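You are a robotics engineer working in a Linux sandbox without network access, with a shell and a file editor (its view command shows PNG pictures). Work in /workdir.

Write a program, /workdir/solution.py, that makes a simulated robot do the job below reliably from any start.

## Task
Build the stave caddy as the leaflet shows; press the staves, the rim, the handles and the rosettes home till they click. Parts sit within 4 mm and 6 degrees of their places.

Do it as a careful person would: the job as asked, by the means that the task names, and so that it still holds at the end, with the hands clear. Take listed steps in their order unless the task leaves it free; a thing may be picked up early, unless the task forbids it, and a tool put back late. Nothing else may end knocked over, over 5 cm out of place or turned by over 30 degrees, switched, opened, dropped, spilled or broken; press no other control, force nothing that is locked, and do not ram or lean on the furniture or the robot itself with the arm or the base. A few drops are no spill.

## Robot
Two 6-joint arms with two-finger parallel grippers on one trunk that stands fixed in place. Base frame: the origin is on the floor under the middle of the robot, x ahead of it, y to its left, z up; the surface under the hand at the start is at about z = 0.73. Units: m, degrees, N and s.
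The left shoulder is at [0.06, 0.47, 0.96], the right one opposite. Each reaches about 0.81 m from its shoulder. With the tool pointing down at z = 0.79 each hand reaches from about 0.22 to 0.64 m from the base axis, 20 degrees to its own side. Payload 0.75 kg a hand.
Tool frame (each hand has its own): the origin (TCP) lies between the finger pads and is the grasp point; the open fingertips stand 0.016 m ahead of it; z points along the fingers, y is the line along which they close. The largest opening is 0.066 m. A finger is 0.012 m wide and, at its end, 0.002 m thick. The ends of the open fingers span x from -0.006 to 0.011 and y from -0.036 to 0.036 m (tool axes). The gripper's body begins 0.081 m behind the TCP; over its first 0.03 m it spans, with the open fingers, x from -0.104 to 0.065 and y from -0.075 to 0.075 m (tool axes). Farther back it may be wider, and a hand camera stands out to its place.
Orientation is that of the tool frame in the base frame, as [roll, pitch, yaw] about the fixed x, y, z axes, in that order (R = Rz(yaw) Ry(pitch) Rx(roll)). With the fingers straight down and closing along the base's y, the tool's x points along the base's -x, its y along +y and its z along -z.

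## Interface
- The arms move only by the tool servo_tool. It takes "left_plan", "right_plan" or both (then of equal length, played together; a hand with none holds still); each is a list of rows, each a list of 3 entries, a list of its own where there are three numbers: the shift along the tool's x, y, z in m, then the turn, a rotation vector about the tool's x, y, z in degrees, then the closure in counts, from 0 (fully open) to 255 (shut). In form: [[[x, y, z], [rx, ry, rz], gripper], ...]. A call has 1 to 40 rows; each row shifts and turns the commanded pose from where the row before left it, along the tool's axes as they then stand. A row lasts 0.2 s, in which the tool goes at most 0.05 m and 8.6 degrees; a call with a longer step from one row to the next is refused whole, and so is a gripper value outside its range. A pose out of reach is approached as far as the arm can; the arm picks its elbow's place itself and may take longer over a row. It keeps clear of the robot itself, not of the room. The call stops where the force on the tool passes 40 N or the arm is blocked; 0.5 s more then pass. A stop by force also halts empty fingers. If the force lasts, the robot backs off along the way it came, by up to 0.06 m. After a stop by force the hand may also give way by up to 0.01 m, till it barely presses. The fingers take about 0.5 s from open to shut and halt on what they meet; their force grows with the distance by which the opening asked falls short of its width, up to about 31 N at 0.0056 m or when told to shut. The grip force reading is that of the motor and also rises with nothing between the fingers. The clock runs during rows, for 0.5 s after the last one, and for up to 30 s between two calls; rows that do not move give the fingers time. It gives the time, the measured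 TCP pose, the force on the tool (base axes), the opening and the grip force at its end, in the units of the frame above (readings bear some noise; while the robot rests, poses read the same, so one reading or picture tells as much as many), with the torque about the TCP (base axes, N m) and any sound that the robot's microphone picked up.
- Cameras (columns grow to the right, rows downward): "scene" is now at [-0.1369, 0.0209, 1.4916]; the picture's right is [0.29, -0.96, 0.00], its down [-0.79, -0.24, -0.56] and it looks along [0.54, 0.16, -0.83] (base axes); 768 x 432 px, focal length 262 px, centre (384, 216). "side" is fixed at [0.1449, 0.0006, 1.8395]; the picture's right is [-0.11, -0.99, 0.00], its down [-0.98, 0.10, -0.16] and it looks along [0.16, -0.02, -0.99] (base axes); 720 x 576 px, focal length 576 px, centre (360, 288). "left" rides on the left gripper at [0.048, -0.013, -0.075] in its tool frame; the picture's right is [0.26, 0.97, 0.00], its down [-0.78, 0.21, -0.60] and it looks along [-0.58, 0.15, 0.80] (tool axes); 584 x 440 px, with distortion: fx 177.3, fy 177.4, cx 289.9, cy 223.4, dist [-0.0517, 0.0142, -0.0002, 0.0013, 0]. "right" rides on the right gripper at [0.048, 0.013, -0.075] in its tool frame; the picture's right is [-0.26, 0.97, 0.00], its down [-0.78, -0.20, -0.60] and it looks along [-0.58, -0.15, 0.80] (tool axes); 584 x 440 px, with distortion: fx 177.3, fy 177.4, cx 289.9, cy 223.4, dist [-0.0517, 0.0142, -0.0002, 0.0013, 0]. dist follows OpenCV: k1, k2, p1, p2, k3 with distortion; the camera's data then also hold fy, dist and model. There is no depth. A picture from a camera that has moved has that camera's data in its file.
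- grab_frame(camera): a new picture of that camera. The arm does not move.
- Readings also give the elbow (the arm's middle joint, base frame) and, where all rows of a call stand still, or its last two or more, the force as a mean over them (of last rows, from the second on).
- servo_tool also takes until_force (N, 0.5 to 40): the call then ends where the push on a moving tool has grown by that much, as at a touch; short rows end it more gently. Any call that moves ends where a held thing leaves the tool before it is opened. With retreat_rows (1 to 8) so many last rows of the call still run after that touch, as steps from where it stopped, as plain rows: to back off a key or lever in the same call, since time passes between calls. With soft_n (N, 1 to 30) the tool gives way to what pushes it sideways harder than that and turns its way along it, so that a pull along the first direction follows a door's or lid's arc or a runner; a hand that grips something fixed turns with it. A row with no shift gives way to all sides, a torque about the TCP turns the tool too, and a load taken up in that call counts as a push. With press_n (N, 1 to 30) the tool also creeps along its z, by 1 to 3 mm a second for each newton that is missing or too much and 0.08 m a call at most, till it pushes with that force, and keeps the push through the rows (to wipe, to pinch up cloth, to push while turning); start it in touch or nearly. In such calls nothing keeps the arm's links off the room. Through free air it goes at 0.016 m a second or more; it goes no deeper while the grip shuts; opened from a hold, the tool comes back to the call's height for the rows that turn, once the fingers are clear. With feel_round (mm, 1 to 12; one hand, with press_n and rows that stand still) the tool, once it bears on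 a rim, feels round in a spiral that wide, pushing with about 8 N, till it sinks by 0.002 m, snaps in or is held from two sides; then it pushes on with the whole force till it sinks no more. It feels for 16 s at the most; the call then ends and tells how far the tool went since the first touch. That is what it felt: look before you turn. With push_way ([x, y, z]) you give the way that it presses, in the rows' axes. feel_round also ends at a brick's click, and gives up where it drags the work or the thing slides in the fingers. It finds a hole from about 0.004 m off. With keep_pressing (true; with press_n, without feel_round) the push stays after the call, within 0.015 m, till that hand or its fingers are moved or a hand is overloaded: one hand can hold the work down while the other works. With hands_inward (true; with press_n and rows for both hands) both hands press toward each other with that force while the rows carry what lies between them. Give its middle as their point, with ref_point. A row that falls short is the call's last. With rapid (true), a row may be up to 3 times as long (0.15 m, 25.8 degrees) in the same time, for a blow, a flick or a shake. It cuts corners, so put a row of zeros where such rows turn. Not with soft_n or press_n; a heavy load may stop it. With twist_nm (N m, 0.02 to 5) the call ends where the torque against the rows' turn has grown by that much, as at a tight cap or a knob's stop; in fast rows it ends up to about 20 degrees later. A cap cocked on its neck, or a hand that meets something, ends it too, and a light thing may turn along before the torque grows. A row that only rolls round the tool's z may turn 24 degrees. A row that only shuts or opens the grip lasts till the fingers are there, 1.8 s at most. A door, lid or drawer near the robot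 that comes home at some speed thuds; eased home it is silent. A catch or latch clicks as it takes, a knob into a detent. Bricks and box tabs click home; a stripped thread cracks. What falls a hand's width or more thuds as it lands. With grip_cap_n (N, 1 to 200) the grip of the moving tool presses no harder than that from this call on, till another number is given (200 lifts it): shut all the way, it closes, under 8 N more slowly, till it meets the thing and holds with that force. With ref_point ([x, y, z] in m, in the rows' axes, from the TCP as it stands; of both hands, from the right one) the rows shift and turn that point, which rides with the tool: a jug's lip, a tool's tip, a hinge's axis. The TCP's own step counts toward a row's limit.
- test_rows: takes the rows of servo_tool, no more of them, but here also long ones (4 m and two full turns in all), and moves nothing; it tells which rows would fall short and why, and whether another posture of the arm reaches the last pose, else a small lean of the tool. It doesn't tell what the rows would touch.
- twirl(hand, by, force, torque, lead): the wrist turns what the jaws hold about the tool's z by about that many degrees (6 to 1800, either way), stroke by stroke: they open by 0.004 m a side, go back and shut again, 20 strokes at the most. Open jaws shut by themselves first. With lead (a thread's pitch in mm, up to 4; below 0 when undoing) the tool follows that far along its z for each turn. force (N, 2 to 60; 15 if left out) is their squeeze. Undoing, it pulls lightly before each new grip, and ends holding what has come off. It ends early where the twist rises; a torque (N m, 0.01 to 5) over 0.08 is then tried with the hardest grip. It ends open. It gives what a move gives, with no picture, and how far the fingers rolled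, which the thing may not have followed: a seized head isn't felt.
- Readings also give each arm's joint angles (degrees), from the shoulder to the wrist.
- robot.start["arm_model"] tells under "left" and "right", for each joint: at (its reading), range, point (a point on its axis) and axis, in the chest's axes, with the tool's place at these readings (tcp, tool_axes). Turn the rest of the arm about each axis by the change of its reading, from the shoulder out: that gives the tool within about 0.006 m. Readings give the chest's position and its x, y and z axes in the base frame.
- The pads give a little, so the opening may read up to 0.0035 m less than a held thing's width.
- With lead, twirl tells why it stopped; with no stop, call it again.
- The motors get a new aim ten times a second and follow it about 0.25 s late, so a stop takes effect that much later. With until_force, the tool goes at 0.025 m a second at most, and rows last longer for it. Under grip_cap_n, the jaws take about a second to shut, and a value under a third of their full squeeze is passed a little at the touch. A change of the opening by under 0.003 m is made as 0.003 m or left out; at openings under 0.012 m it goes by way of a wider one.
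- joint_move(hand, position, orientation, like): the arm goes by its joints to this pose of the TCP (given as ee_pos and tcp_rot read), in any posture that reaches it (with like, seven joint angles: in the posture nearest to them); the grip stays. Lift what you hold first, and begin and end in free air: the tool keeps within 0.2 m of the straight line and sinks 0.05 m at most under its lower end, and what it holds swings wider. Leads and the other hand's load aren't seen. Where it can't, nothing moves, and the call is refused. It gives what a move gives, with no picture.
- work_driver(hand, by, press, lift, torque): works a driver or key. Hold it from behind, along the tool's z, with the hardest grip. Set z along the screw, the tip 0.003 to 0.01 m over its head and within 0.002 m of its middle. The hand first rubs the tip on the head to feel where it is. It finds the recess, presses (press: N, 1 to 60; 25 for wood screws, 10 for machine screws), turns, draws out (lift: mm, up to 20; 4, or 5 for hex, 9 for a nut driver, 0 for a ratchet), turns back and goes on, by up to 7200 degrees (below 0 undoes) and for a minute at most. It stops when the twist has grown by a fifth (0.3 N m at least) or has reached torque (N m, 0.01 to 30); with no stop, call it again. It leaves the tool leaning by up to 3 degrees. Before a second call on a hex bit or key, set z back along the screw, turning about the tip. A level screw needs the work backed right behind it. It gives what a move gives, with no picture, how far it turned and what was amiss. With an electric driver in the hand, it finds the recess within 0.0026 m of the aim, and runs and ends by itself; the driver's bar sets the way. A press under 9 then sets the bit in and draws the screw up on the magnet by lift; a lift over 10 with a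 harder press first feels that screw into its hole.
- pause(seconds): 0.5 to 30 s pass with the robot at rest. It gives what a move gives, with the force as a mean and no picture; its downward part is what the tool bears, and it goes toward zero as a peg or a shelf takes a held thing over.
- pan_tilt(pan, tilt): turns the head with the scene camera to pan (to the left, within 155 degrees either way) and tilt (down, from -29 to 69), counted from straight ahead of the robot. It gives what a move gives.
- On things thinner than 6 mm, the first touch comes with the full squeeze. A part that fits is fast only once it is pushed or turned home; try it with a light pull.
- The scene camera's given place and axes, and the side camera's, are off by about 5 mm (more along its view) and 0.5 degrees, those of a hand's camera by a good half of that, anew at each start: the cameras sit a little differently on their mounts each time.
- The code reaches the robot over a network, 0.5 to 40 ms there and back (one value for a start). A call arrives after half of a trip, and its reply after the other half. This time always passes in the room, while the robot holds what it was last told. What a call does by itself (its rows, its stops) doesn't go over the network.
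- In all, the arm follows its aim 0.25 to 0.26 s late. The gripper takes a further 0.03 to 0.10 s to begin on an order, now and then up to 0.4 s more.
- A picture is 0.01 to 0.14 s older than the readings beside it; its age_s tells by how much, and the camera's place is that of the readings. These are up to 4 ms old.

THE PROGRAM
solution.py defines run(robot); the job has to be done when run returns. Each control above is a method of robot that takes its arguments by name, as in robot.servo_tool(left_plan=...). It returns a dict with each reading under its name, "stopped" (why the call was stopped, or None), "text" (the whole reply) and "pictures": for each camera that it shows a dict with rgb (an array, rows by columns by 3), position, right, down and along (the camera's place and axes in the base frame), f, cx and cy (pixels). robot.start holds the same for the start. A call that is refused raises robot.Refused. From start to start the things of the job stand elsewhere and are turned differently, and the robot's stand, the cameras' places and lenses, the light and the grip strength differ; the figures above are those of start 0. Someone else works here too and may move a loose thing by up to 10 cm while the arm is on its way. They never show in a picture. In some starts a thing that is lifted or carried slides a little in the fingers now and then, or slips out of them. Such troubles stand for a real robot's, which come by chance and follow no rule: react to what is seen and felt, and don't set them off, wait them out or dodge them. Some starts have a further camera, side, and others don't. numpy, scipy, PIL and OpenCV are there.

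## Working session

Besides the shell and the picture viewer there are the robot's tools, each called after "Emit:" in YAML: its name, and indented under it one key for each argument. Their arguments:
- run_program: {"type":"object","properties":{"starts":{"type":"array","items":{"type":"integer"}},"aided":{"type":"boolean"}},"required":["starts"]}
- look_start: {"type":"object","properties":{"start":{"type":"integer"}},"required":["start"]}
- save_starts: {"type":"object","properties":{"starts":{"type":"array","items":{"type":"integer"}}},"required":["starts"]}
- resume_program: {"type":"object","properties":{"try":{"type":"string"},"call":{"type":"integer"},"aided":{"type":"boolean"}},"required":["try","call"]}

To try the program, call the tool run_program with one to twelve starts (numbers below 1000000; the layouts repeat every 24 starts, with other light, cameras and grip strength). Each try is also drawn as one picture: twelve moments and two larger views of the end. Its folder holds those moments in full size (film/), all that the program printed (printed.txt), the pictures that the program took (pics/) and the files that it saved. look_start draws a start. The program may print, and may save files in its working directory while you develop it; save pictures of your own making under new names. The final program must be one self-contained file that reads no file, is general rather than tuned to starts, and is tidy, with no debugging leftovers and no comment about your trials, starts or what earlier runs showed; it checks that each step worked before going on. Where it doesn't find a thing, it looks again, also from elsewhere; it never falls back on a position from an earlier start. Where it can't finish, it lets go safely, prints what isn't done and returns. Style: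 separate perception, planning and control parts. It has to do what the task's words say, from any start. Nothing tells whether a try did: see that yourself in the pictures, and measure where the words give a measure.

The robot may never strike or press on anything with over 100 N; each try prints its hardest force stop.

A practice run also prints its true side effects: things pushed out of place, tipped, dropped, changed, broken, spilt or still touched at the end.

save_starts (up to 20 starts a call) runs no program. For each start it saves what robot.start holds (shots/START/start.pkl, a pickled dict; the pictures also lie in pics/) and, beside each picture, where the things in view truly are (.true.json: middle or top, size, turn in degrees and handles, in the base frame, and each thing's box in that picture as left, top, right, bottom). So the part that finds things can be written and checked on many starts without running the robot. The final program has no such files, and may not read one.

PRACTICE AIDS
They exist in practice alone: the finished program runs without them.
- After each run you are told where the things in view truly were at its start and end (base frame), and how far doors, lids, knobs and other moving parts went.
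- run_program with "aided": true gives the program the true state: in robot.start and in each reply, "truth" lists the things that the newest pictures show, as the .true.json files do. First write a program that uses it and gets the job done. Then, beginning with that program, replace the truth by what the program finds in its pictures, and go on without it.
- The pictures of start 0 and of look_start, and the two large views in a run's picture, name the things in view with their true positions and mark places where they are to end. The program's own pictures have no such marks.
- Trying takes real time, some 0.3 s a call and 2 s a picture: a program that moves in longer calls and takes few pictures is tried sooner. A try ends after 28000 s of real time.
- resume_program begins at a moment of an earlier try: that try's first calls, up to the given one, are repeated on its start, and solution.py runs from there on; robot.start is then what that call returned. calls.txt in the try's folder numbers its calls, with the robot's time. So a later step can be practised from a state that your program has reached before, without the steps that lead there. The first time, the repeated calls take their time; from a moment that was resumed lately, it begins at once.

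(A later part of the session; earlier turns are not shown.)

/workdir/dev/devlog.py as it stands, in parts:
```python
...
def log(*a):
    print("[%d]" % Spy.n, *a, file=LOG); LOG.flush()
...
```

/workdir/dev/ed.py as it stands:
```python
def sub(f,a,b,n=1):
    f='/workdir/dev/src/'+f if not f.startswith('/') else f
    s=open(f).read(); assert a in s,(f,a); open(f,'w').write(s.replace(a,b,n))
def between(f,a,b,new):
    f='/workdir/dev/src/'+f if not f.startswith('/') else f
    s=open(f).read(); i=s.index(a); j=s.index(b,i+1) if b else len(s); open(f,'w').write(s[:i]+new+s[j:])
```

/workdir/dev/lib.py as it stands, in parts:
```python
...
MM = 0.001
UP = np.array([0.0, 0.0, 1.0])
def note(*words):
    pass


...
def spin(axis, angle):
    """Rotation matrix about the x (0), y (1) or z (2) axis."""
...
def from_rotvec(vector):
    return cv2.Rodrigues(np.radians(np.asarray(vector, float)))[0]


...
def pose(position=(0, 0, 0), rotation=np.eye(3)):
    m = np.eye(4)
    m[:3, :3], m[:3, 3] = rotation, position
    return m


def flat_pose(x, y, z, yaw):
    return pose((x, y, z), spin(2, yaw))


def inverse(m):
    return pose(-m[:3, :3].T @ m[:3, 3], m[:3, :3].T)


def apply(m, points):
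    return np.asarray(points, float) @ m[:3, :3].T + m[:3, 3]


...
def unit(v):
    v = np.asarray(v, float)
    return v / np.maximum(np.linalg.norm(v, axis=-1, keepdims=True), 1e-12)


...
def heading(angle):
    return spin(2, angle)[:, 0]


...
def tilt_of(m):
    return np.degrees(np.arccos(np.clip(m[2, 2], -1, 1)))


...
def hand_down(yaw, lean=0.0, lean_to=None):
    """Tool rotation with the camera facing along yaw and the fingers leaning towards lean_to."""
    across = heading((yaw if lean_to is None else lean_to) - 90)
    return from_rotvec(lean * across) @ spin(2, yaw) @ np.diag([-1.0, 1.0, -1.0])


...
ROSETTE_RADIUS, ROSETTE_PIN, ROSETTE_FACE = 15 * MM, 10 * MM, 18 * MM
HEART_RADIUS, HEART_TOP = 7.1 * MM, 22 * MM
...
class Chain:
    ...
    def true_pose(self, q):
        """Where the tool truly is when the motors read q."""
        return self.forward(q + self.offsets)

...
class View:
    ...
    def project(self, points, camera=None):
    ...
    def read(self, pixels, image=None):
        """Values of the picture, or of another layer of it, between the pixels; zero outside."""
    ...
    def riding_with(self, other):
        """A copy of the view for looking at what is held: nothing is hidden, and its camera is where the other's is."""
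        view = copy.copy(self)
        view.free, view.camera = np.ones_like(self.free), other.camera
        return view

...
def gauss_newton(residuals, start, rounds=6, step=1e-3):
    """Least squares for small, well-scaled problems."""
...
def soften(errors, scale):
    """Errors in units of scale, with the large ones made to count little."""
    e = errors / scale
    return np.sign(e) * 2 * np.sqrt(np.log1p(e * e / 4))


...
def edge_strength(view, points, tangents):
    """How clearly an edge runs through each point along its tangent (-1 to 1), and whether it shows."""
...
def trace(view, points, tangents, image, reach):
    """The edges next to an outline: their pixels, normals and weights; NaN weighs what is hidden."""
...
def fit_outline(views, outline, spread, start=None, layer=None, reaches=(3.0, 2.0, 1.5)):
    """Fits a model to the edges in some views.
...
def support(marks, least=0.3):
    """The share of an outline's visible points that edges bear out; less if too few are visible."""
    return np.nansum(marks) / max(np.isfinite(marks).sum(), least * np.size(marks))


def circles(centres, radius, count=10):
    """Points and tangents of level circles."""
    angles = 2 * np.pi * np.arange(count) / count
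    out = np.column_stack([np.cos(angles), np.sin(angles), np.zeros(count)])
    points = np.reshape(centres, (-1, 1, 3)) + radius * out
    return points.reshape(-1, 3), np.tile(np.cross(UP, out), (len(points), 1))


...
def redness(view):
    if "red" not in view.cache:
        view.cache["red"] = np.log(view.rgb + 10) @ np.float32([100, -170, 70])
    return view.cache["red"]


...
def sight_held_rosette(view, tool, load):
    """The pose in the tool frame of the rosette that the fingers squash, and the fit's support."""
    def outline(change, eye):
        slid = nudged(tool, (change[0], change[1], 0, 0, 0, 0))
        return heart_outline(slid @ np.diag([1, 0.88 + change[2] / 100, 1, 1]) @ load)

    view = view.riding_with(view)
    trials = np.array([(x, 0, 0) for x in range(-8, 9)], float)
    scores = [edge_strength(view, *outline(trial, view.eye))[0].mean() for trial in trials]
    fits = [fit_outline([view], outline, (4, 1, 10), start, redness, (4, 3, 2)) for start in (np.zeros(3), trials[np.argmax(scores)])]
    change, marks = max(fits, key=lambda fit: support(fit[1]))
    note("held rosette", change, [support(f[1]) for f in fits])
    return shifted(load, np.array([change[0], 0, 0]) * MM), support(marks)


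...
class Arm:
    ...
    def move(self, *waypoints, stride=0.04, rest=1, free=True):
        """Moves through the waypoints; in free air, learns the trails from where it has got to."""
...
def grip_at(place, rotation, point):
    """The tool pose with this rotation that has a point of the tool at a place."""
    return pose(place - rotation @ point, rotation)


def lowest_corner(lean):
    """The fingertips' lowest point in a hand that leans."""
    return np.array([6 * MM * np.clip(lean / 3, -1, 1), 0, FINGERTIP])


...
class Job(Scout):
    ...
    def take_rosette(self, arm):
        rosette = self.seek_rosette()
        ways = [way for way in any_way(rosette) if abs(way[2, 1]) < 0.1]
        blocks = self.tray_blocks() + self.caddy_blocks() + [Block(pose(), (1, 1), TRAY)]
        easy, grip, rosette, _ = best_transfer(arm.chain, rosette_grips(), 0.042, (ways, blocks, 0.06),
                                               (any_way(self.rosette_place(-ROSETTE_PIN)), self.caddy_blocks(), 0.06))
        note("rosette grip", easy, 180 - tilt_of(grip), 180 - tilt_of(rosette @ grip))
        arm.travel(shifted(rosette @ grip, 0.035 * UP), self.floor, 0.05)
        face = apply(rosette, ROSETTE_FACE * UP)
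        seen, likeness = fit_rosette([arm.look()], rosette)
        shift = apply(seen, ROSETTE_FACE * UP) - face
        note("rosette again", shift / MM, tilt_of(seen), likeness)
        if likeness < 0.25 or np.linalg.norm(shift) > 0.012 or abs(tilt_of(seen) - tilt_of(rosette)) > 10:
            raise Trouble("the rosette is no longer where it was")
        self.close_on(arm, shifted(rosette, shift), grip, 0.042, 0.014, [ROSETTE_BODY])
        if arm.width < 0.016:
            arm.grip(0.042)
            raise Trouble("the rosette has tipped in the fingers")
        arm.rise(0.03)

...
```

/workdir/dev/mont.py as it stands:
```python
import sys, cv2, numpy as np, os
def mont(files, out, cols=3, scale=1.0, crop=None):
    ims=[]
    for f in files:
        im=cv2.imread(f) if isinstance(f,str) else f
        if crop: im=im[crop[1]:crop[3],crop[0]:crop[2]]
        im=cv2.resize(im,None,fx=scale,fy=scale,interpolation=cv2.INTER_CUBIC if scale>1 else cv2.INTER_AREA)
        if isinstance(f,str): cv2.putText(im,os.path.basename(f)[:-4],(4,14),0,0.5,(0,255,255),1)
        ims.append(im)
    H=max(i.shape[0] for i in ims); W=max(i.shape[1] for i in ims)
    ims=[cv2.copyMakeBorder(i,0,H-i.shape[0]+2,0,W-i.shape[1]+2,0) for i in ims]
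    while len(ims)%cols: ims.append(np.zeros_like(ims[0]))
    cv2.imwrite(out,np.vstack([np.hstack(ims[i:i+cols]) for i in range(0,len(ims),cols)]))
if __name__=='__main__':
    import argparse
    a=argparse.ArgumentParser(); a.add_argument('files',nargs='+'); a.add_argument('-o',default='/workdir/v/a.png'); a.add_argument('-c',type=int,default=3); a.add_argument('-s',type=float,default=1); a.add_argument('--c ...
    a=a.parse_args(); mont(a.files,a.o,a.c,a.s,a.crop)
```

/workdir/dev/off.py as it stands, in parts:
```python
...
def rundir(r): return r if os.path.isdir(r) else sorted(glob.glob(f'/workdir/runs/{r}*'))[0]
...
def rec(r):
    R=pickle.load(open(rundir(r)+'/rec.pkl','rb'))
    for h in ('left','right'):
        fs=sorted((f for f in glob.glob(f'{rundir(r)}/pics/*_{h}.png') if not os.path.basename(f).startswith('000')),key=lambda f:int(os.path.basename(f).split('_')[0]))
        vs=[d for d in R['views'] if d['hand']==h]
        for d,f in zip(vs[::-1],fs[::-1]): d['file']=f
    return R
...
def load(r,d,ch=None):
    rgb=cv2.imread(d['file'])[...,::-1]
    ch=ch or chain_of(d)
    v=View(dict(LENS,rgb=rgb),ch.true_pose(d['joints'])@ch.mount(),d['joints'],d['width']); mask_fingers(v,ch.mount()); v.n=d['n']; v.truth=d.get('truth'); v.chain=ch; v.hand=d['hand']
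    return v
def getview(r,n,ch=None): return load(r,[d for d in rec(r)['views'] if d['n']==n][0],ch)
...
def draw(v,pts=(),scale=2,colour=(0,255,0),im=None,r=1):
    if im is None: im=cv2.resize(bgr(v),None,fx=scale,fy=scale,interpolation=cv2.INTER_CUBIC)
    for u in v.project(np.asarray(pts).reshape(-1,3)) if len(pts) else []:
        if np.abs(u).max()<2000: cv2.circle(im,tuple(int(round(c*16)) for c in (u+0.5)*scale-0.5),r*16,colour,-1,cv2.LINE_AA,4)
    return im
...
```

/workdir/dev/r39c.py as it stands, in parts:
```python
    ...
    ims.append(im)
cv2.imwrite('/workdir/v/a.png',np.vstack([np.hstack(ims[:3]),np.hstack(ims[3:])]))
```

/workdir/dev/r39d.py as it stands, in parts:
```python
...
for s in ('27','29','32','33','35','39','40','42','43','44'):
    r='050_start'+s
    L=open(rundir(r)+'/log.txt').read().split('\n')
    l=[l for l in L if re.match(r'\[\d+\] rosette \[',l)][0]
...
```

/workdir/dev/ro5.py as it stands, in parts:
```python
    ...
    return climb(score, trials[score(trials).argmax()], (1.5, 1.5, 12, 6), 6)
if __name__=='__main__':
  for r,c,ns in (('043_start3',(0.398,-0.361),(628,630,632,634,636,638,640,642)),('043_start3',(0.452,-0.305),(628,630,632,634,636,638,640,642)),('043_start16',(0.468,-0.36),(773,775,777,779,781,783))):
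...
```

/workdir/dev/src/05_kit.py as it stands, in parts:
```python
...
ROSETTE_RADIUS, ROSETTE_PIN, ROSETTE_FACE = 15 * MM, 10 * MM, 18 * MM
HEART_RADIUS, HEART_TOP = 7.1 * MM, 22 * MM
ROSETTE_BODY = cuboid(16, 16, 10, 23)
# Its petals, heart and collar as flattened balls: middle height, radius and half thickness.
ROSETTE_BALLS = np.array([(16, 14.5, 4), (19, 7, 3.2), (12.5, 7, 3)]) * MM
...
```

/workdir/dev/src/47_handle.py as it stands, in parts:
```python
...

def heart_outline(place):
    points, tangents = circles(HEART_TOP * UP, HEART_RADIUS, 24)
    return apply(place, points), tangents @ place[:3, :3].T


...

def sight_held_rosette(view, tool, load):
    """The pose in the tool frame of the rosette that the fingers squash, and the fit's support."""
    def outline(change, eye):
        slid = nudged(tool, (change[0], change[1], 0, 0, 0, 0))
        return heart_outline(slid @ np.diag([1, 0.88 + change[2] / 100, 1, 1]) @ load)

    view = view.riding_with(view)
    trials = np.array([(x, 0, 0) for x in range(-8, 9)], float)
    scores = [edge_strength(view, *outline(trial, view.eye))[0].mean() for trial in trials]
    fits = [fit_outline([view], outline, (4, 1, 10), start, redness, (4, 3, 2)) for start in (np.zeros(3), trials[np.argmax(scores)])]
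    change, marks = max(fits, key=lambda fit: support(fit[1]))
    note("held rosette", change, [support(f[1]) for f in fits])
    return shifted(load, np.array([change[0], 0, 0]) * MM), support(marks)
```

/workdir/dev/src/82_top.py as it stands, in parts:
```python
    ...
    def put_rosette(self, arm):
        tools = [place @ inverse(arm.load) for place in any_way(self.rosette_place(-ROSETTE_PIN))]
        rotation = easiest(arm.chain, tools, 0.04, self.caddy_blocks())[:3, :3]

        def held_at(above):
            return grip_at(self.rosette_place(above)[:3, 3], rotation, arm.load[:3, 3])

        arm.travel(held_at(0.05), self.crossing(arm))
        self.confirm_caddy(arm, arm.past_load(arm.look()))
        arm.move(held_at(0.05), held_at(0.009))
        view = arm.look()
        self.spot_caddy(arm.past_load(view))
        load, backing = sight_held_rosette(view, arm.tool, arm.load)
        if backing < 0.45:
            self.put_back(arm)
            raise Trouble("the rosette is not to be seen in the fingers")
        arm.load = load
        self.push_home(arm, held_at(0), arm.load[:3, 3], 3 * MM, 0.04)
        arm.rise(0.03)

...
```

```bash
cd /workdir/dev; cat > r39e.py <<'EOF'
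from off import *
import re,sys
def outl(R=11*MM,r=4.7*MM,h=19.7*MM,hr=7.3*MM):
    P=[];T=[]
    for a in range(0,360,60):
        for b in np.linspace(-70,70,7):
            P.append(R*heading(a)+r*heading(a+b)+h*UP); T.append(heading(a+b+90))
    p,t=circles(HEART_TOP*UP,hr,24)
    return np.vstack([P,p]),np.vstack([T,t])
P,T=outl()
def fit(v,load):
    tool=v.chain.true_pose(v.joints); v=v.riding_with(v)
    mid=apply(load,ROSETTE_FACE*UP)
    def slid(c): return pose(mid+np.array([c[0],c[1],c[2]])*MM,from_rotvec([c[6],c[3],0]))@pose(-mid)@load@flat_pose(0,0,0,c[4])
    def o(c,eye):
        m=tool@np.diag([1,min(v.width/0.0296,1)+c[5]/100,1,1])@slid(c); return apply(m,P),T@m[:3,:3].T
    trials=np.array([(x,0,0,p,a,0,0) for x in range(-6,7,2) for p in range(-30,31,10) for a in range(-30,30,6)],float)
    pts,tg=np.swapaxes([o(t,v.eye) for t in trials],0,1)
    sc=edge_strength(v,pts,tg)[0].mean(1)
    fits=[fit_outline([v],o,(4,1,2,15,100,4,3),trials[k],redness,(3,2,1.5)) for k in np.argsort(-sc)[:4]]
    c,m=max(fits,key=lambda f:support(f[1]))
    return c,support(m),slid(c),o(c,v.eye)[0]
cases=[('27',583,'ok'),('27',610,'ok'),('29',767,'ok'),('29',791,'ok'),('32',617,'miss'),('32',677,'ok'),('33',610,'miss'),('33',641,'ok-1.9'),('35',759,'ok'),('35',784,'ok'),('40',686,'miss'),('42',570,'miss z'),('43',654,'ok'),('44',647,'ok'),('44',690,'miss'),('39',666,'miss'),('39',680,'miss'),('39',751,'miss'),('33',683,'ok'),('40',711,'ok'),('40',744,'ok'),('42',584,'ok'),('42',608,'ok'),('44',715,'ok-1.9')]
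ims=[]
for s,n,t in cases:
    r='050_start'+s
    v=getview(r,n)
    L=[l for l in open(rundir(r)+'/log.txt').read().split('\n') if l.startswith('[') and int(l[1:l.index(']')])<=n]
    g=[l for l in L if 'rosette grip' in l][-1]; lean=float(g.split()[4])
    k=max(i for i,l in enumerate(L) if 'rosette grip' in l)
    reached=np.array([float(x) for x in [l for l in L[k:] if 'reached' in l][0].split('[')[2].split(']')[0].split()])*MM
    old=sum(float(l.split('[')[2].split()[0]) for l in L[k:] if 'held rosette' in l)
    best=None
    for sg in (1,-1) if lean else (1,):
        grip=grip_at((ROSETTE_PIN+3*MM)*UP,hand_down(0,sg*lean),lowest_corner(sg*lean)*[0.5,0,1])@pose(reached*[1,0,1])
        tool=v.chain.true_pose(v.joints)
        if best is None or tilt_of(tool@inverse(grip))<best[0]: best=(tilt_of(tool@inverse(grip)),inverse(grip))
    ld=best[1]
    c,su,new,pts=fit(v,ld)
    print(s,n,t,'lean',lean,'c',c,round(su,2),'pin shift vs old',(new[:3,3]-ld[:3,3])/MM-[old,0,0])
    im=draw(v,pts,scale=4)
    cc=(v.project(apply(tool,np.array([[0,0,0.008]])))[0]*4).astype(int)
    im=im[cc[1]-150:cc[1]+150,cc[0]-130:cc[0]+130].copy()
    cv2.putText(im,'%s %d %s p%.0f'%(s,n,t,c[3]),(3,15),0,0.5,(0,255,0),1)
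    ims.append(im)
cv2.imwrite('/workdir/v/a.png',np.vstack([np.hstack(ims[i:i+6]) for i in (0,6,12,18)]))
EOF
python r39e.py
```

```text
27 583 ok lean 8.0 c [  7.91   2.38 -12.22  10.94 -30.1  -14.57   0.55] 0.75 pin shift vs old [ 11.05   2.21 -13.02]
27 610 ok lean 0.0 c [  3.92   1.01  -6.01   9.09 -29.92 -10.98   3.39] 0.79 pin shift vs old [ 6.97 -0.05 -6.27]
29 767 ok lean 0.0 c [ 0.67 -0.05 -0.71  3.51 25.01 -3.2  -1.48] 0.73 pin shift vs old [ 1.61  0.41 -0.75]
29 791 ok lean 0.0 c [  0.71   0.23  -1.14   5.1  -14.82  -3.74  -0.97] 0.77 pin shift vs old [ 2.75  0.53 -1.21]
32 617 miss lean 8.0 c [  1.46   0.46  -1.66   1.04 -26.89  -3.9   -0.22] 0.79 pin shift vs old [ 1.98  0.52 -1.7 ]
32 677 ok lean 0.0 c [-1.11 -0.68  2.22 -7.13 21.89 -0.07  6.12] 0.83 pin shift vs old [-3.38 -2.59  1.98]
33 610 miss lean 0.0 c [ -3.8   -0.41   6.8  -10.59 -34.25   2.12  -6.2 ] 0.76 pin shift vs old [-7.53  1.52  6.39]
33 641 ok-1.9 lean 0.0 c [ -4.16  -0.79   7.42 -10.64 -34.6    2.96  -1.48] 0.65 pin shift vs old [-7.74 -0.33  7.11]
35 759 ok lean 0.0 c [ 5.3   2.3  -9.24  4.04  8.42 -8.55 -0.39] 0.86 pin shift vs old [ 7.3   2.42 -9.29]
35 784 ok lean 0.0 c [ 3.21  0.69 -4.25  4.93 24.28 -6.04 -0.22] 0.86 pin shift vs old [ 4.75  0.76 -4.32]
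40 686 miss lean 0.0 c [ -0.29  -0.05   0.75  -1.02 -30.93   0.52   0.76] 0.92 pin shift vs old [-0.93 -0.29  0.75]
42 570 miss z lean 8.0 c [ 2.9   1.19 -3.93  3.43 -7.24 -8.69  2.6 ] 0.78 pin shift vs old [ 3.33  0.39 -4.13]
43 654 ok lean 0.0 c [-0.2   0.02  0.61  2.17 -4.81 -3.74 -1.06] 0.79 pin shift vs old [0.61 0.36 0.6 ]
44 647 ok lean 0.0 c [ -0.06   0.3    0.23   0.97 -21.22  -1.96  -0.04] 0.77 pin shift vs old [0.26 0.31 0.23]
44 690 miss lean 32.0 c [ 4.7   0.8  -3.78 -5.24 19.53 -5.65  4.36] 0.89 pin shift vs old [ 0.59 -0.39 -3.01]
39 666 miss lean 0.0 c [-0.27  0.69 -2.06 -6.97 23.64 -3.76 -4.59] 0.91 pin shift vs old [-1.7   2.12 -2.25]
39 680 miss lean 0.0 c [-0.5   0.66 -1.9  -7.06 24.48 -4.22 -7.19] 0.83 pin shift vs old [-2.1   2.91 -2.18]
39 751 miss lean 0.0 c [-0.45  0.7  -2.1  -7.74 25.45 -4.57 -7.71] 0.95 pin shift vs old [-2.17  3.11 -2.43]
33 683 ok lean 8.0 c [  2.95   0.58  -3.39   7.82 -25.48 -10.45  -0.89] 0.79 pin shift vs old [ 4.34  0.85 -3.9 ]
40 711 ok lean 0.0 c [ -0.2   -0.12   0.74  -0.81 -30.28   0.68  -0.21] 0.89 pin shift vs old [-0.69 -0.05  0.74]
40 744 ok lean 32.0 c [  7.08   1.95  -9.05   0.04 -27.75 -11.24   0.58] 0.81 pin shift vs old [ 5.11  1.8  -9.05]
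42 584 ok lean 8.0 c [ 2.08  1.08 -2.49  1.8  -5.33 -6.01  0.51] 0.79 pin shift vs old [ 2.02  0.92 -2.58]
42 608 ok lean 8.0 c [  0.12   0.25  -1.48   1.96 -26.65  -3.27   2.17] 0.81 pin shift vs old [ 1.6  -0.42 -1.59]
44 715 ok-1.9 lean 32.0 c [ 6.68  1.51 -7.11 -3.99 18.96 -7.54  4.59] 0.87 pin shift vs old [ 2.75  0.26 -6.53]
```

View /workdir/v/a.png

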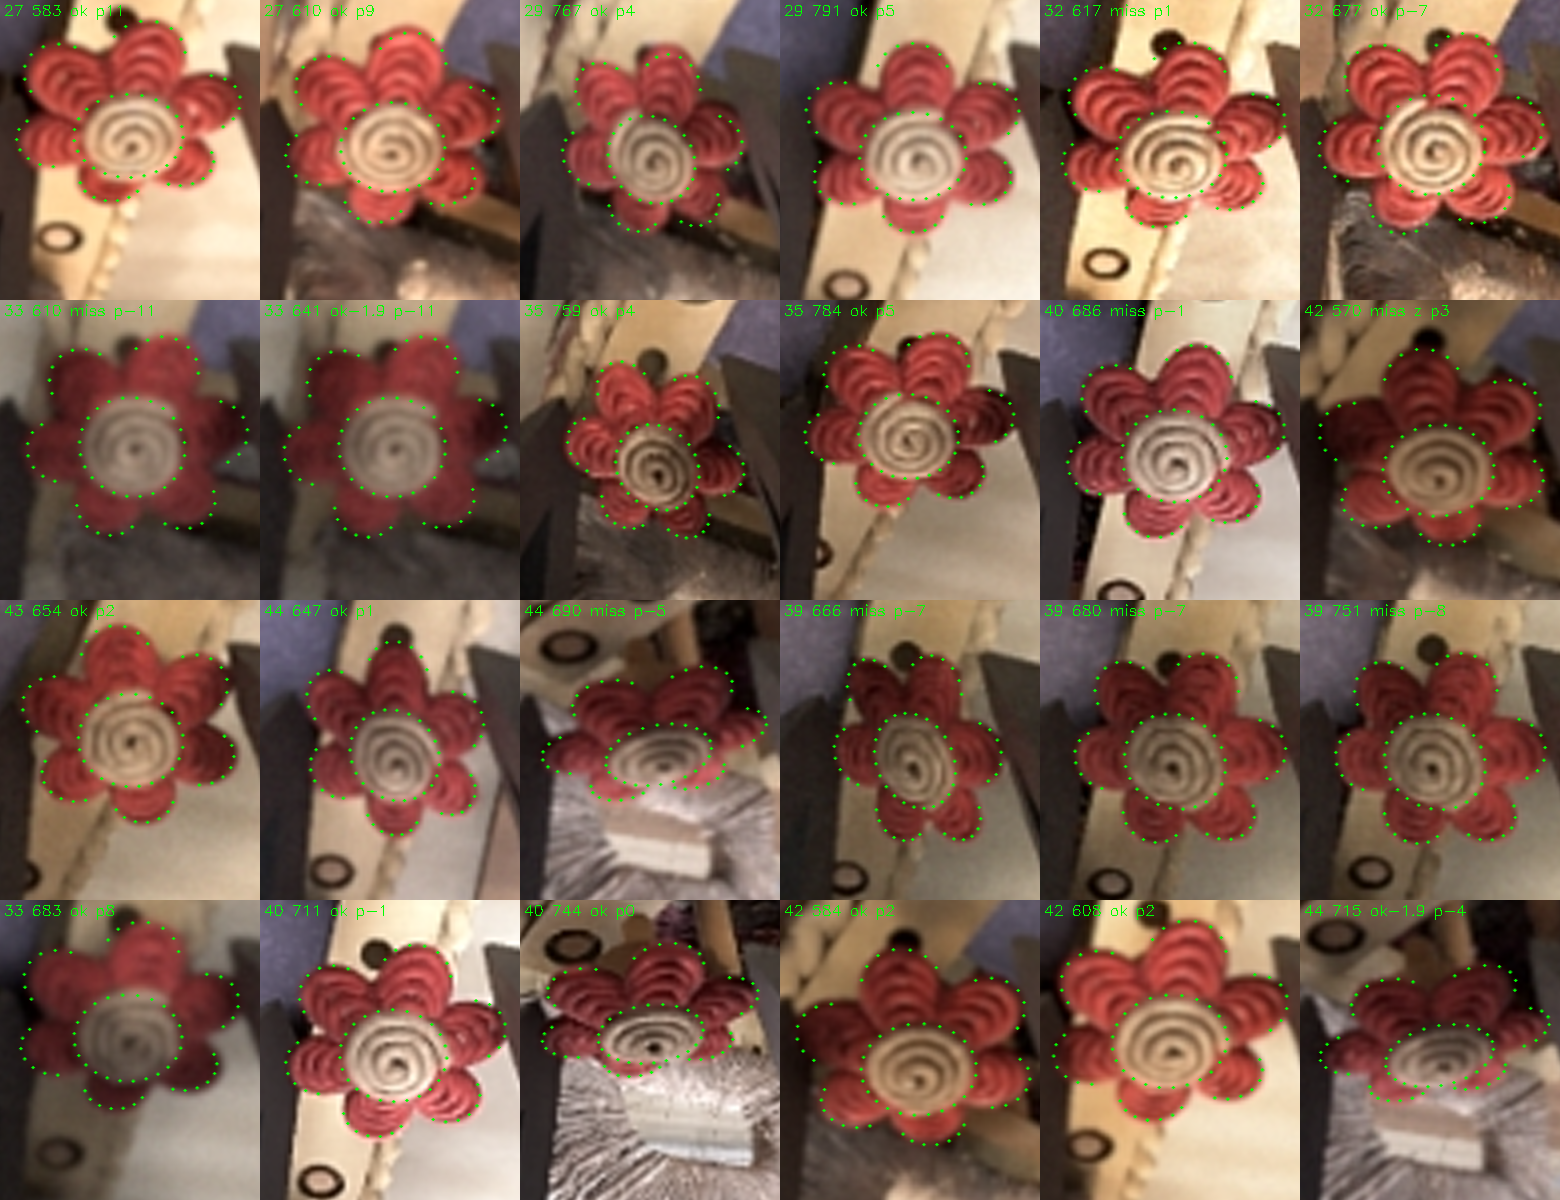

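```bash
cd /workdir/dev; cat > r39f.py <<'EOF'
from off import *
import re,sys,pickle
ARC=np.array([(a,a+b) for a in range(0,360,60) for b in np.linspace(-80,80,9)])
HA=np.array([heading(a) for a in ARC[:,0]]); HB=np.array([heading(a) for a in ARC[:,1]])
HH=np.array([heading(a) for a in range(0,360,15)])
def outl(m,eye,g):
    R,r,h,t,hr,ht,hh=np.array(g)*MM
    cen=np.vstack([R*HA+h*UP,0*HH+hh*UP]); out=np.vstack([HB,HH]); rad=np.r_[[r]*len(HA),[hr]*len(HH)][:,None]; th=np.r_[[t]*len(HA),[ht]*len(HH)][:,None]
    e=apply(np.linalg.inv(m),eye); T=np.cross(UP,out)
    n=unit(np.cross(T,e-cen-rad*out)); n*=np.sign((n*out).sum(1,keepdims=True))
    return apply(m,cen+(rad-th)*out+th*n),T@m[:3,:3].T
G=np.array([11,4.7,18.5,2,7.3,1.5,21])
def prep(r,n):
    v=getview(r,n)
    L=[l for l in open(rundir(r)+'/log.txt').read().split('\n') if l.startswith('[') and int(l[1:l.index(']')])<=n]
    g=[l for l in L if 'rosette grip' in l][-1]; lean=float(g.split()[4])
    k=max(i for i,l in enumerate(L) if 'rosette grip' in l)
    reached=np.array([float(x) for x in [l for l in L[k:] if 'reached' in l][0].split('[')[2].split(']')[0].split()])*MM
    old=sum(float(l.split('[')[2].split()[0]) for l in L[k:] if 'held rosette' in l)
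    tool=v.chain.true_pose(v.joints)
    lds=[inverse(grip_at((ROSETTE_PIN+3*MM)*UP,hand_down(0,sg*lean),lowest_corner(sg*lean)*[0.5,0,1])@pose(reached*[1,0,1])) for sg in (1,-1)]
    return v.riding_with(v),tool,min(lds,key=lambda l:tilt_of(tool@l)),old,lean
def model(v,tool,load):
    mid=apply(load,ROSETTE_FACE*UP)
    def slid(c): return pose(mid+np.array([c[0],c[1],c[2]])*MM,from_rotvec([c[5],c[3],0]))@pose(-mid)@load@flat_pose(0,0,0,c[4])
    def o(c,eye,g=G): return outl(tool@np.diag([1,(1 if v.width>0.028 else v.width/0.03+c[7]/100),1,1])@slid(c),eye,g+np.array([0,c[6],0,0,-c[6],0,0]))
    return slid,o
SP=np.array((4,0.5,1.5,8,100,5,0.3,3))
def fit(v,tool,load,g=G):
    slid,o=model(v,tool,load)
    trials=np.array([(x,0,0,p,a,0,0,0) for x in range(-6,7,2) for p in range(-10,11,10) for a in range(-30,30,6)],float)
    pts,tg=np.swapaxes([o(t,v.eye,g) for t in trials],0,1)
    sc=edge_strength(v,pts,tg)[0].mean(1)
    fits=[fit_outline([v],lambda c,e:o(c,e,g),SP,trials[k],redness,(3,2,1.5)) for k in np.argsort(-sc)[:3]]
    c,m=max(fits,key=lambda f:support(f[1]))
    return c,support(m)
cases=[('27',583,'ok'),('27',610,'ok'),('29',767,'ok'),('29',791,'ok'),('32',617,'miss'),('32',677,'ok'),('33',610,'miss'),('33',641,'ok-1.9'),('35',759,'ok'),('35',784,'ok'),('40',686,'miss'),('42',570,'miss z'),('43',654,'ok'),('44',647,'ok'),('44',690,'miss'),('39',666,'miss'),('39',680,'miss'),('39',751,'miss'),('33',683,'ok'),('40',711,'ok'),('40',744,'ok'),('42',584,'ok'),('42',608,'ok'),('44',715,'ok-1.9')]
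if __name__=='__main__':
  D=[prep('050_start'+s,n) for s,n,t in cases]
  g=G.copy()
  for it in range(3):
    C=[fit(*d[:3],g)[0] for d in D]
    use=[i for i,c in enumerate(cases) if c[0]!='39']
    tr={i:trace(D[i][0],*model(*D[i][:3])[1](C[i],D[i][0].eye,g),redness(D[i][0]),1.5) for i in use}
    def res(x):
        out=[(x[:7]-G)/1.0]
        for k,i in enumerate(use):
            c=x[7+8*k:15+8*k]; v=D[i][0]; e,nn,w=tr[i]
            out+=[0.5*soften(((v.project(model(*D[i][:3])[1](c,v.eye,x[:7])[0])-e)*nn).sum(1),0.25)*np.nan_to_num(w),c/SP*[1,1,1.5,3,1,3,1,1]]
        return np.concatenate(out)
    x=gauss_newton(res,np.r_[g,np.concatenate([C[i] for i in use])],3); g=x[:7]; print(g)
  for (s,n,t),d in zip(cases,D):
    c,su=fit(*d[:3],g); new=model(*d[:3])[0](c)
    print(s,n,'%-7s'%t,'lean',d[4],'c',c,round(su,2),'pin vs old',(new[:3,3]-d[2][:3,3])/MM-[d[3],0,0])
EOF
time python r39f.py
```

```text
[10.92  4.61 18.56  1.06  7.22  1.43 21.03]
[10.91  4.61 18.63  0.63  7.18  1.55 21.09]
[10.95  4.59 18.64  0.55  7.15  1.78 21.09]
27 583 ok      lean 8.0 c [  2.32   0.32  -3.41   3.95 -28.63  -1.5   -0.06   0.  ] 0.65 pin vs old [ 3.35  0.79 -3.63]
27 610 ok      lean 0.0 c [  0.53   0.46  -1.56  -3.85 -22.57  -6.57   0.09   0.  ] 0.69 pin vs old [-0.47  2.52 -1.71]
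29 767 ok      lean 0.0 c [  0.47  -0.24  -0.46  -1.16 -31.23   1.6   -0.1    1.23] 0.76 pin vs old [-0.06 -0.74 -0.47]
29 791 ok      lean 0.0 c [ -0.95  -0.07   0.58   2.05 -14.73  -1.62   0.03   0.  ] 0.78 pin vs old [0.13 0.44 0.57]
32 617 miss    lean 8.0 c [ -0.03   0.05  -0.36  -0.39 -26.72  -0.53   0.04   0.  ] 0.86 pin vs old [ 0.05  0.21 -0.34]
32 677 ok      lean 0.0 c [ 0.78  0.21 -1.04  0.28 21.4   1.84 -0.17  0.  ] 0.79 pin vs old [ 0.83 -0.37 -1.05]
33 610 miss    lean 0.0 c [-1.48 -0.18  2.73 -2.37 23.36  3.22 -0.26  0.  ] 0.76 pin vs old [-2.65 -1.19  2.69]
33 641 ok-1.9  lean 0.0 c [-1.82 -0.36  3.16 -5.18 23.    5.48 -0.29  0.  ] 0.79 pin vs old [-3.7  -2.07  3.  ]
35 759 ok      lean 0.0 c [ 3.42  1.62 -7.39  2.22  8.94 -1.4   0.11 -4.52] 0.82 pin vs old [ 4.85  2.06 -7.41]
35 784 ok      lean 0.0 c [ 0.92  0.04 -1.26  0.21 24.83 -1.61 -0.03  0.  ] 0.88 pin vs old [ 0.97  0.54 -1.27]
40 686 miss    lean 0.0 c [ -0.47  -0.13   0.21  -1.85 -30.69  -0.89   0.09   0.  ] 0.87 pin vs old [-1.37  0.15  0.2 ]
42 570 miss z  lean 8.0 c [-1.16  0.23  1.65 -0.85 -5.51  0.06  0.28  0.  ] 0.78 pin vs old [-2.05  0.21  1.69]
43 654 ok      lean 0.0 c [-0.81  0.07  0.81 -1.18 -5.39  0.23 -0.24  0.  ] 0.88 pin vs old [-1.05 -0.    0.81]
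44 647 ok      lean 0.0 c [ -0.58   0.32  -0.14  -0.91 -20.17  -1.07  -0.17  -0.43] 0.84 pin vs old [-0.86  0.66 -0.15]
44 690 miss    lean 32.0 c [ 1.17 -0.19  0.73 -6.45 19.88  4.19  0.2   0.  ] 0.75 pin vs old [-3.28 -1.34  1.67]
39 666 miss    lean 0.0 c [ 0.85  1.11 -4.77 -6.55 23.54 -5.29 -0.12 -4.03] 0.9 pin vs old [-0.44  2.76 -4.97]
39 680 miss    lean 0.0 c [ -1.2    0.25  -1.43  -9.52  25.95 -10.33   0.05   0.  ] 0.79 pin vs old [-3.56  3.46 -1.97]
39 751 miss    lean 0.0 c [ -1.03   0.33  -1.89  -9.74  26.19 -10.47  -0.03   0.  ] 0.81 pin vs old [-3.37  3.58 -2.45]
33 683 ok      lean 8.0 c [ -0.39  -0.17   2.06   2.46 -24.95  -1.92  -0.11   0.  ] 0.73 pin vs old [-0.63  0.42  1.93]
40 711 ok      lean 0.0 c [ -0.3   -0.16  -0.    -0.96 -30.4   -0.75   0.18   0.  ] 0.87 pin vs old [-0.83  0.08 -0.01]
40 744 ok      lean 32.0 c [  1.76  -0.09  -0.19  -2.4  -28.33  -0.88   0.31   0.  ] 0.8 pin vs old [-0.87  0.15  0.2 ]
42 584 ok      lean 8.0 c [-0.62  0.36  0.87 -1.54 -5.65 -0.04  0.21  0.  ] 0.82 pin vs old [-1.71  0.37  0.93]
42 608 ok      lean 8.0 c [ -1.06  -0.03  -0.45  -0.09 -26.87   1.73  -0.02   0.  ] 0.84 pin vs old [-0.22 -0.57 -0.46]
44 715 ok-1.9  lean 32.0 c [ 2.22  0.2  -1.16 -6.49 19.99  3.88  0.13  0.  ] 0.8 pin vs old [-2.4  -0.87 -0.22]
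real	0m20.669s
user	0m21.278s
sys	0m0.660s
```

```bash
cd /workdir/dev; cat > r39g.py <<'EOF'
from r39f import *
g=np.array([10.95,4.6,18.6,0.6,7.15,1.7,21.1])
def chroma(v):
    l=np.log(v.rgb+10); return np.dstack([l@np.float32([150,-200,50]),l@np.float32([0,60,0])]).astype(np.float32)
def green(v):
    l=np.log(v.rgb+10); return l@np.float32([170,-170,0])
def fit2(vs,tool,load,layer,sp=SP):
    slid,o=model(vs[-1],tool,load); v=vs[-1]
    trials=np.array([(x,0,0,p,a,0,0,0) for x in range(-6,7,2) for p in range(-10,11,10) for a in range(-30,30,6)],float)
    pts,tg=np.swapaxes([o(t,v.eye,g) for t in trials],0,1)
    sc=edge_strength(v,pts,tg)[0].mean(1)
    fits=[fit_outline(vs,lambda c,e:o(c,e,g),sp,trials[k],layer,(3,2,1.5)) for k in np.argsort(-sc)[:3]]
    c,m=max(fits,key=lambda f:support(f[1]))
    return c,support(m)
for s,n,t in cases:
    r='050_start'+s
    v,tool,ld,old,lean=prep(r,n); v0=getview(r,n-2).riding_with(v)
    vs=[v0,v] if abs(v0.width-v.width)<0.001 else [v]
    out='%s %d %-7s w%.1f %.1f'%(s,n,t,v0.width*1000,v.width*1000)
    for views,layer in ((vs,redness),(vs,chroma),(vs,green),(vs,None)):
        c,su=fit2(views,tool,ld,layer); new=model(v,tool,ld)[0](c)
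        out+=' | %5.1f %5.1f %5.1f %.2f'%(*((new[:3,3]-ld[:3,3])/MM-[old,0,0]),su)
    print(out)
EOF
time python r39g.py; python - <<'EOF'
import sys; sys.path.insert(0,'/workdir/dev')
from off import *
for s,a,b in (('39',659,682),('27',576,590),('35',752,768),('29',760,775)):
    print(s,[(c[0],round(c[3]['right_width']*1000,1),c[3]['right_finger_force']) for c in rec('050_start'+s)['calls'] if a<=c[0]<=b and 'right_width' in c[3]])
EOF
```

```text
27 583 ok      w23.4 29.4 |   3.4   0.9  -3.8 0.63 |   1.1  -1.5  -0.4 0.73 |   1.1  -1.6  -0.3 0.74 |  -0.9  -1.3   3.1 0.75
27 610 ok      w23.7 29.6 |   1.5  -0.1  -1.7 0.69 |  -0.2   1.6  -1.6 0.81 |   0.2   0.8  -1.6 0.72 |   0.2   1.7  -1.7 0.80
29 767 ok      w23.7 23.7 |   0.8   0.4  -0.7 0.77 |   0.0  -0.2  -0.1 0.77 |   0.3   0.0  -0.1 0.77 |  -0.6   0.1  -0.8 0.80
29 791 ok      w24.3 30.3 |   0.2   0.5   0.6 0.78 |   0.4   0.3   0.4 0.81 |   0.1   0.4   0.6 0.81 |  -1.0  -0.4   1.5 0.89
32 617 miss    w23.2 29.6 |   0.0   0.4  -0.4 0.87 |   0.3   0.1  -0.7 0.90 |   0.0   0.1  -0.4 0.85 |  -0.3  -1.1   0.5 0.84
32 677 ok      w23.6 30.0 |  -1.2  -2.0  -0.3 0.81 |  -0.3   0.2  -1.0 0.83 |   1.0  -0.4  -1.0 0.83 |  -0.6   0.3  -0.5 0.85
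33 610 miss    w23.8 29.6 |  -2.7  -1.3   2.7 0.77 |  -5.8  -0.2   4.0 0.78 |  -4.2  -1.2   3.4 0.76 |  -3.6   0.1   2.8 0.76
33 641 ok-1.9  w30.0 30.0 |  -3.4  -1.2   3.1 0.74 |  -2.8  -1.4   2.4 0.78 |  -2.5  -1.5   2.2 0.76 |  -2.5  -0.1   2.4 0.74
35 759 ok      w24.1 24.1 |   7.9   1.5 -10.2 0.74 |   8.9   1.2 -11.3 0.78 |   7.4   1.2  -9.8 0.74 |   2.1   0.2  -3.2 0.84
35 784 ok      w23.9 29.9 |   1.1   0.5  -1.4 0.87 |   1.0   0.3  -1.3 0.86 |   1.2   0.4  -1.4 0.85 |   1.0  -0.1  -1.3 0.87
40 686 miss    w23.5 29.2 |  -1.7   0.1   0.4 0.87 |  -1.2  -0.2   0.0 0.91 |  -1.3  -0.0   0.2 0.87 |  -2.4  -1.0   1.9 0.86
42 570 miss z  w23.6 28.9 |  -2.3  -0.2   2.0 0.79 |  -3.1  -0.3   3.3 0.79 |  -2.9   0.6   2.3 0.74 |  -3.6  -0.9   4.7 0.70
43 654 ok      w23.6 29.8 |  -1.2  -0.1   0.9 0.90 |  -0.7  -0.0   0.5 0.91 |  -0.8  -0.1   0.5 0.91 |  -0.8   0.2   0.8 0.91
44 647 ok      w23.9 23.9 |  -1.1   0.4   0.1 0.81 |   0.2   0.1  -0.9 0.85 |  -0.7   0.5  -0.2 0.79 |  -1.4  -0.3   1.0 0.87
44 690 miss    w23.9 30.2 |  -3.0  -1.1   1.2 0.79 |  -2.6  -1.2   0.8 0.82 |  -3.1  -1.3   1.2 0.80 |  -3.0  -1.2   0.6 0.64
39 666 miss    w23.1 23.1 |  -1.7   2.5  -3.8 0.89 |  -0.7   2.2  -4.5 0.91 |  -1.0   2.3  -4.4 0.88 |  -2.0   2.5  -3.4 0.86
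39 680 miss    w29.6 29.6 |  -3.6   3.2  -2.1 0.80 |  -3.7   3.1  -1.7 0.85 |  -3.9   3.4  -1.7 0.80 |  -6.1   3.1   0.7 0.94
39 751 miss    w29.6 29.6 |  -3.1   3.4  -2.8 0.83 |  -3.6   3.3  -2.1 0.86 |  -3.5   3.6  -2.2 0.82 |  -6.2   3.3   0.2 0.94
33 683 ok      w24.2 29.6 |  -0.8   0.4   2.1 0.74 |  -1.1   0.3   2.5 0.79 |  -1.4   0.2   2.7 0.77 |  -2.6   0.3   3.8 0.80
40 711 ok      w29.6 29.6 |  -0.8  -0.0  -0.1 0.85 |  -0.7  -0.4  -0.1 0.91 |  -1.0  -0.2   0.0 0.87 |  -1.5  -0.6   1.0 0.90
40 744 ok      w23.5 29.6 |  -0.9   0.2   0.2 0.77 |  -0.3   0.4  -0.8 0.77 |  -0.8   0.3   0.0 0.79 |  -2.0  -0.6   0.9 0.73
42 584 ok      w30.0 30.0 |  -0.7   0.1   1.4 0.73 |  -1.2   0.3   1.6 0.73 |  -0.8  -0.0   1.8 0.74 |  -3.0  -0.6   4.6 0.68
42 608 ok      w23.6 29.6 |  -0.2  -0.6  -0.4 0.82 |   0.2  -0.4  -0.9 0.88 |   0.0  -0.5  -0.7 0.85 |  -0.2  -0.8  -0.2 0.81
44 715 ok-1.9  w30.4 30.4 |  -3.2  -1.0   1.0 0.82 |  -2.9  -0.9   0.5 0.85 |  -3.2  -0.9   0.8 0.84 |  -3.9   0.5   0.8 0.59
39 [(659, 41.8, 0.1), (660, 41.8, 0.3), (661, 23.1, 33.2), (662, 23.1, 32.3), (663, 23.1, 32.2), (665, 23.1, 33.1), (667, 28.1, 33.3), (668, 29.6, 33.3), (669, 29.6, 33.2), (670, 29.6, 32.8), (671, 29.6, 32.8), (672, 29.6, 33.1), (673, 29.6, 33.1), (675, 29.6, 32.8), (676, 29.6, 32.8), (677, 29.6, 32.2), (679, 29.6, 33.0), (681, 29.6, 32.9), (682, 29.6, 32.9)]
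27 [(576, 41.9, 0.1), (577, 41.9, 0.0), (578, 23.4, 32.8), (579, 23.4, 32.3), (580, 23.4, 33.2), (582, 29.4, 33.0), (584, 29.6, 32.9), (585, 29.6, 33.0), (586, 29.6, 32.9), (587, 29.6, 32.8), (588, 29.6, 32.8), (589, 29.6, 33.6), (590, 39.6, 0.1)]
35 [(752, 41.8, 0.0), (753, 41.8, 0.0), (754, 24.1, 32.4), (755, 24.1, 31.9), (756, 24.1, 32.2), (758, 24.1, 31.9), (760, 30.1, 32.5), (761, 30.4, 32.6), (762, 30.4, 32.8), (763, 30.4, 32.9), (764, 30.4, 33.7), (765, 30.4, 33.2), (766, 30.4, 33.3), (767, 40.3, 0.0), (768, 40.3, 0.0)]
29 [(760, 41.8, 0.0), (761, 41.8, 0.0), (762, 23.7, 30.3), (763, 23.7, 30.3), (764, 23.7, 30.2), (766, 23.7, 30.5), (768, 29.5, 29.5), (769, 29.8, 29.8), (770, 29.8, 29.9), (771, 29.8, 29.7), (772, 29.8, 30.1), (773, 29.8, 29.9), (774, 39.8, 0.2), (775, 39.8, 0.1)]
real	0m15.804s
user	0m15.706s
sys	0m0.311s
```

```bash
cd /workdir/dev; cat > /tmp/e.py <<'EOF'
from ed import *
sub('05_kit.py',"HEART_RADIUS, HEART_TOP = 7.1 * MM, 22 * MM\n","HEART_RADIUS, HEART_TOP = 7.1 * MM, 22 * MM\nPETAL_RADIUS, PETAL_MIDDLE = 4.6 * MM, np.array([11, 0, 18.8]) * MM\n")
between('47_handle.py',"def sight_held_rosette","" ,'''def rosette_outline(place, swell):
    """Points and tangents of a rosette's heart and petals; blur makes the red seem to swell."""
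    arcs = [(turn, turn + along) for turn in range(0, 360, 60) for along in range(-80, 81, 20)]
    petals = [spin(2, turn) @ PETAL_MIDDLE + (PETAL_RADIUS + swell) * heading(way) for turn, way in arcs]
    heart, around = circles(HEART_TOP * UP, HEART_RADIUS - swell, 24)
    return apply(place, np.vstack([petals, heart])), np.vstack([[heading(way + 90) for _, way in arcs], around]) @ place[:3, :3].T


def sight_held_rosette(view, tool, load):
    """The pose in the tool frame of a rosette that may have slid or tipped in the fingers, and the fit's support.

    Its distance and its tilt show less clearly than its slide, and count less.
    """
    view, middle = view.riding_with(view), apply(load, ROSETTE_FACE * UP)
    sight = unit(middle - apply(inverse(tool), view.eye))
    squashed = tool @ np.diag([1, min(view.width / 0.029, 1), 1, 1])

    def slid(change):
        shift = (np.array([change[0], change[1], 0]) + change[2] * sight) * MM
        return pose(middle + shift, from_rotvec([change[3], change[4], 0])) @ pose(-middle) @ load @ flat_pose(0, 0, 0, change[5])

    def outline(change, eye):
        return rosette_outline(squashed @ slid(change), change[6] * MM)

    trials = np.array([(x, 0, 0, 0, pitch, turn, 0) for x in range(-8, 9, 2) for pitch in (-10, 0, 10) for turn in range(-30, 30, 6)])
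    scores = [edge_strength(view, *outline(trial, view.eye))[0].mean() for trial in trials]
    fits = [fit_outline([view], outline, (4, 0.5, 1.5, 5, 8, 100, 0.3), start, yarn_colours) for start in trials[np.argsort(scores)[-3:]]]
    change, marks = max(fits, key=lambda fit: support(fit[1]))
    note("held rosette", change, support(marks), view.width)
    return slid(change * [1, 1, 0.7, 0.7, 0.7, 1, 1]), support(marks)
''')
sub('47_handle.py',"def heart_outline(place):",'''def yarn_colours(view):
    return np.log(view.rgb + 10) @ np.float32([[150, 0], [-200, 60], [50, 0]])


def heart_outline(place):''')
sub('82_top.py',"arm.move(held_at(0.05), held_at(0.009))","arm.move(held_at(0.05), held_at(0.006))")
EOF
PYTHONPATH=. python /tmp/e.py; ./build.sh; cat > r39h.py <<'EOF'
from r39f import *
for s,n,t in cases:
    r='050_start'+s
    v,tool,ld,old,lean=prep(r,n)
    t0=time.time(); new,su=sight_held_rosette(v,tool,ld); new2,su2=sight_held_rosette(v,tool,new)
    print('%s %d %-7s w%.1f'%(s,n,t,v.width*1000),(new[:3,3]-ld[:3,3])/MM-[old,0,0],round(su,2),(new2[:3,3]-ld[:3,3])/MM-[old,0,0],round(su2,2),round(time.time()-t0,2))
EOF
python r39h.py
```

```text
27 583 ok      w29.4 [ 2.45  0.45 -3.19] 0.78 [ 3.24  0.66 -4.45] 0.76 1.31
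27 610 ok      w29.6 [-0.15  0.65 -0.63] 0.78 [-0.25  1.22 -1.07] 0.79 1.29
29 767 ok      w23.7 [-1.18 -0.89  0.83] 0.71 [ 0.1  -0.27  0.19] 0.71 1.32
29 791 ok      w30.3 [-0.03  0.19  0.61] 0.81 [-0.02  0.25  0.79] 0.81 1.33
32 617 miss    w29.6 [-0.51 -0.17  0.62] 0.83 [-0.72 -0.14  0.77] 0.87 1.33
32 677 ok      w30.0 [-1.08 -1.05  0.35] 0.86 [-1.46 -1.35  0.39] 0.87 1.31
33 610 miss    w29.6 [-4.88  0.04  3.47] 0.81 [-6.09  0.28  4.5 ] 0.82 1.38
33 641 ok-1.9  w30.0 [-3.72 -0.62  3.15] 0.74 [-4.71 -0.88  4.17] 0.71 1.36
35 759 ok      w24.1 [-1.83  0.02  0.09] 0.73 [-2.15 -0.26  0.17] 0.77 1.26
35 784 ok      w29.9 [ 0.79  0.18 -0.63] 0.9 [ 0.91  0.35 -0.83] 0.89 1.23
40 686 miss    w29.2 [-1.64 -0.22  0.4 ] 0.86 [-2.   -0.26  0.55] 0.85 1.24
42 570 miss z  w28.9 [-1.93  0.07  1.39] 0.82 [-3.   -0.18  2.81] 0.81 1.21
43 654 ok      w29.8 [-1.01  0.06  1.06] 0.86 [-1.16  0.04  1.4 ] 0.85 1.23
44 647 ok      w23.9 [-1.83  0.2   0.97] 0.82 [-2.24  0.09  1.33] 0.81 1.3
44 690 miss    w30.2 [-2.08 -0.82  0.36] 0.89 [-2.5  -1.03  0.53] 0.89 1.24
39 666 miss    w23.1 [-4.    1.87 -0.02] 0.86 [-5.07  2.36  0.01] 0.87 1.2
39 680 miss    w29.6 [-2.75  2.28 -1.67] 0.83 [-3.08  2.96 -2.34] 0.81 1.19
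39 751 miss    w29.6 [-2.9   2.36 -1.58] 0.86 [-3.32  3.06 -2.26] 0.85 1.21
33 683 ok      w29.6 [-1.21  0.3   2.12] 0.82 [-1.48  0.4   2.71] 0.84 1.2
40 711 ok      w29.6 [-1.19 -0.18  0.72] 0.91 [-1.32 -0.14  1.05] 0.92 1.2
40 744 ok      w29.6 [-0.28  0.24 -0.69] 0.85 [-0.21  0.39 -1.01] 0.8 1.19
42 584 ok      w30.0 [-1.46  0.09  0.81] 0.83 [-1.74  0.03  0.95] 0.82 1.25
42 608 ok      w29.6 [-0.43 -0.35 -0.4 ] 0.87 [-0.37 -0.41 -0.56] 0.86 1.22
44 715 ok-1.9  w30.4 [-1.88 -0.56 -0.36] 0.88 [-2.11 -0.76 -0.48] 0.86 1.24
```

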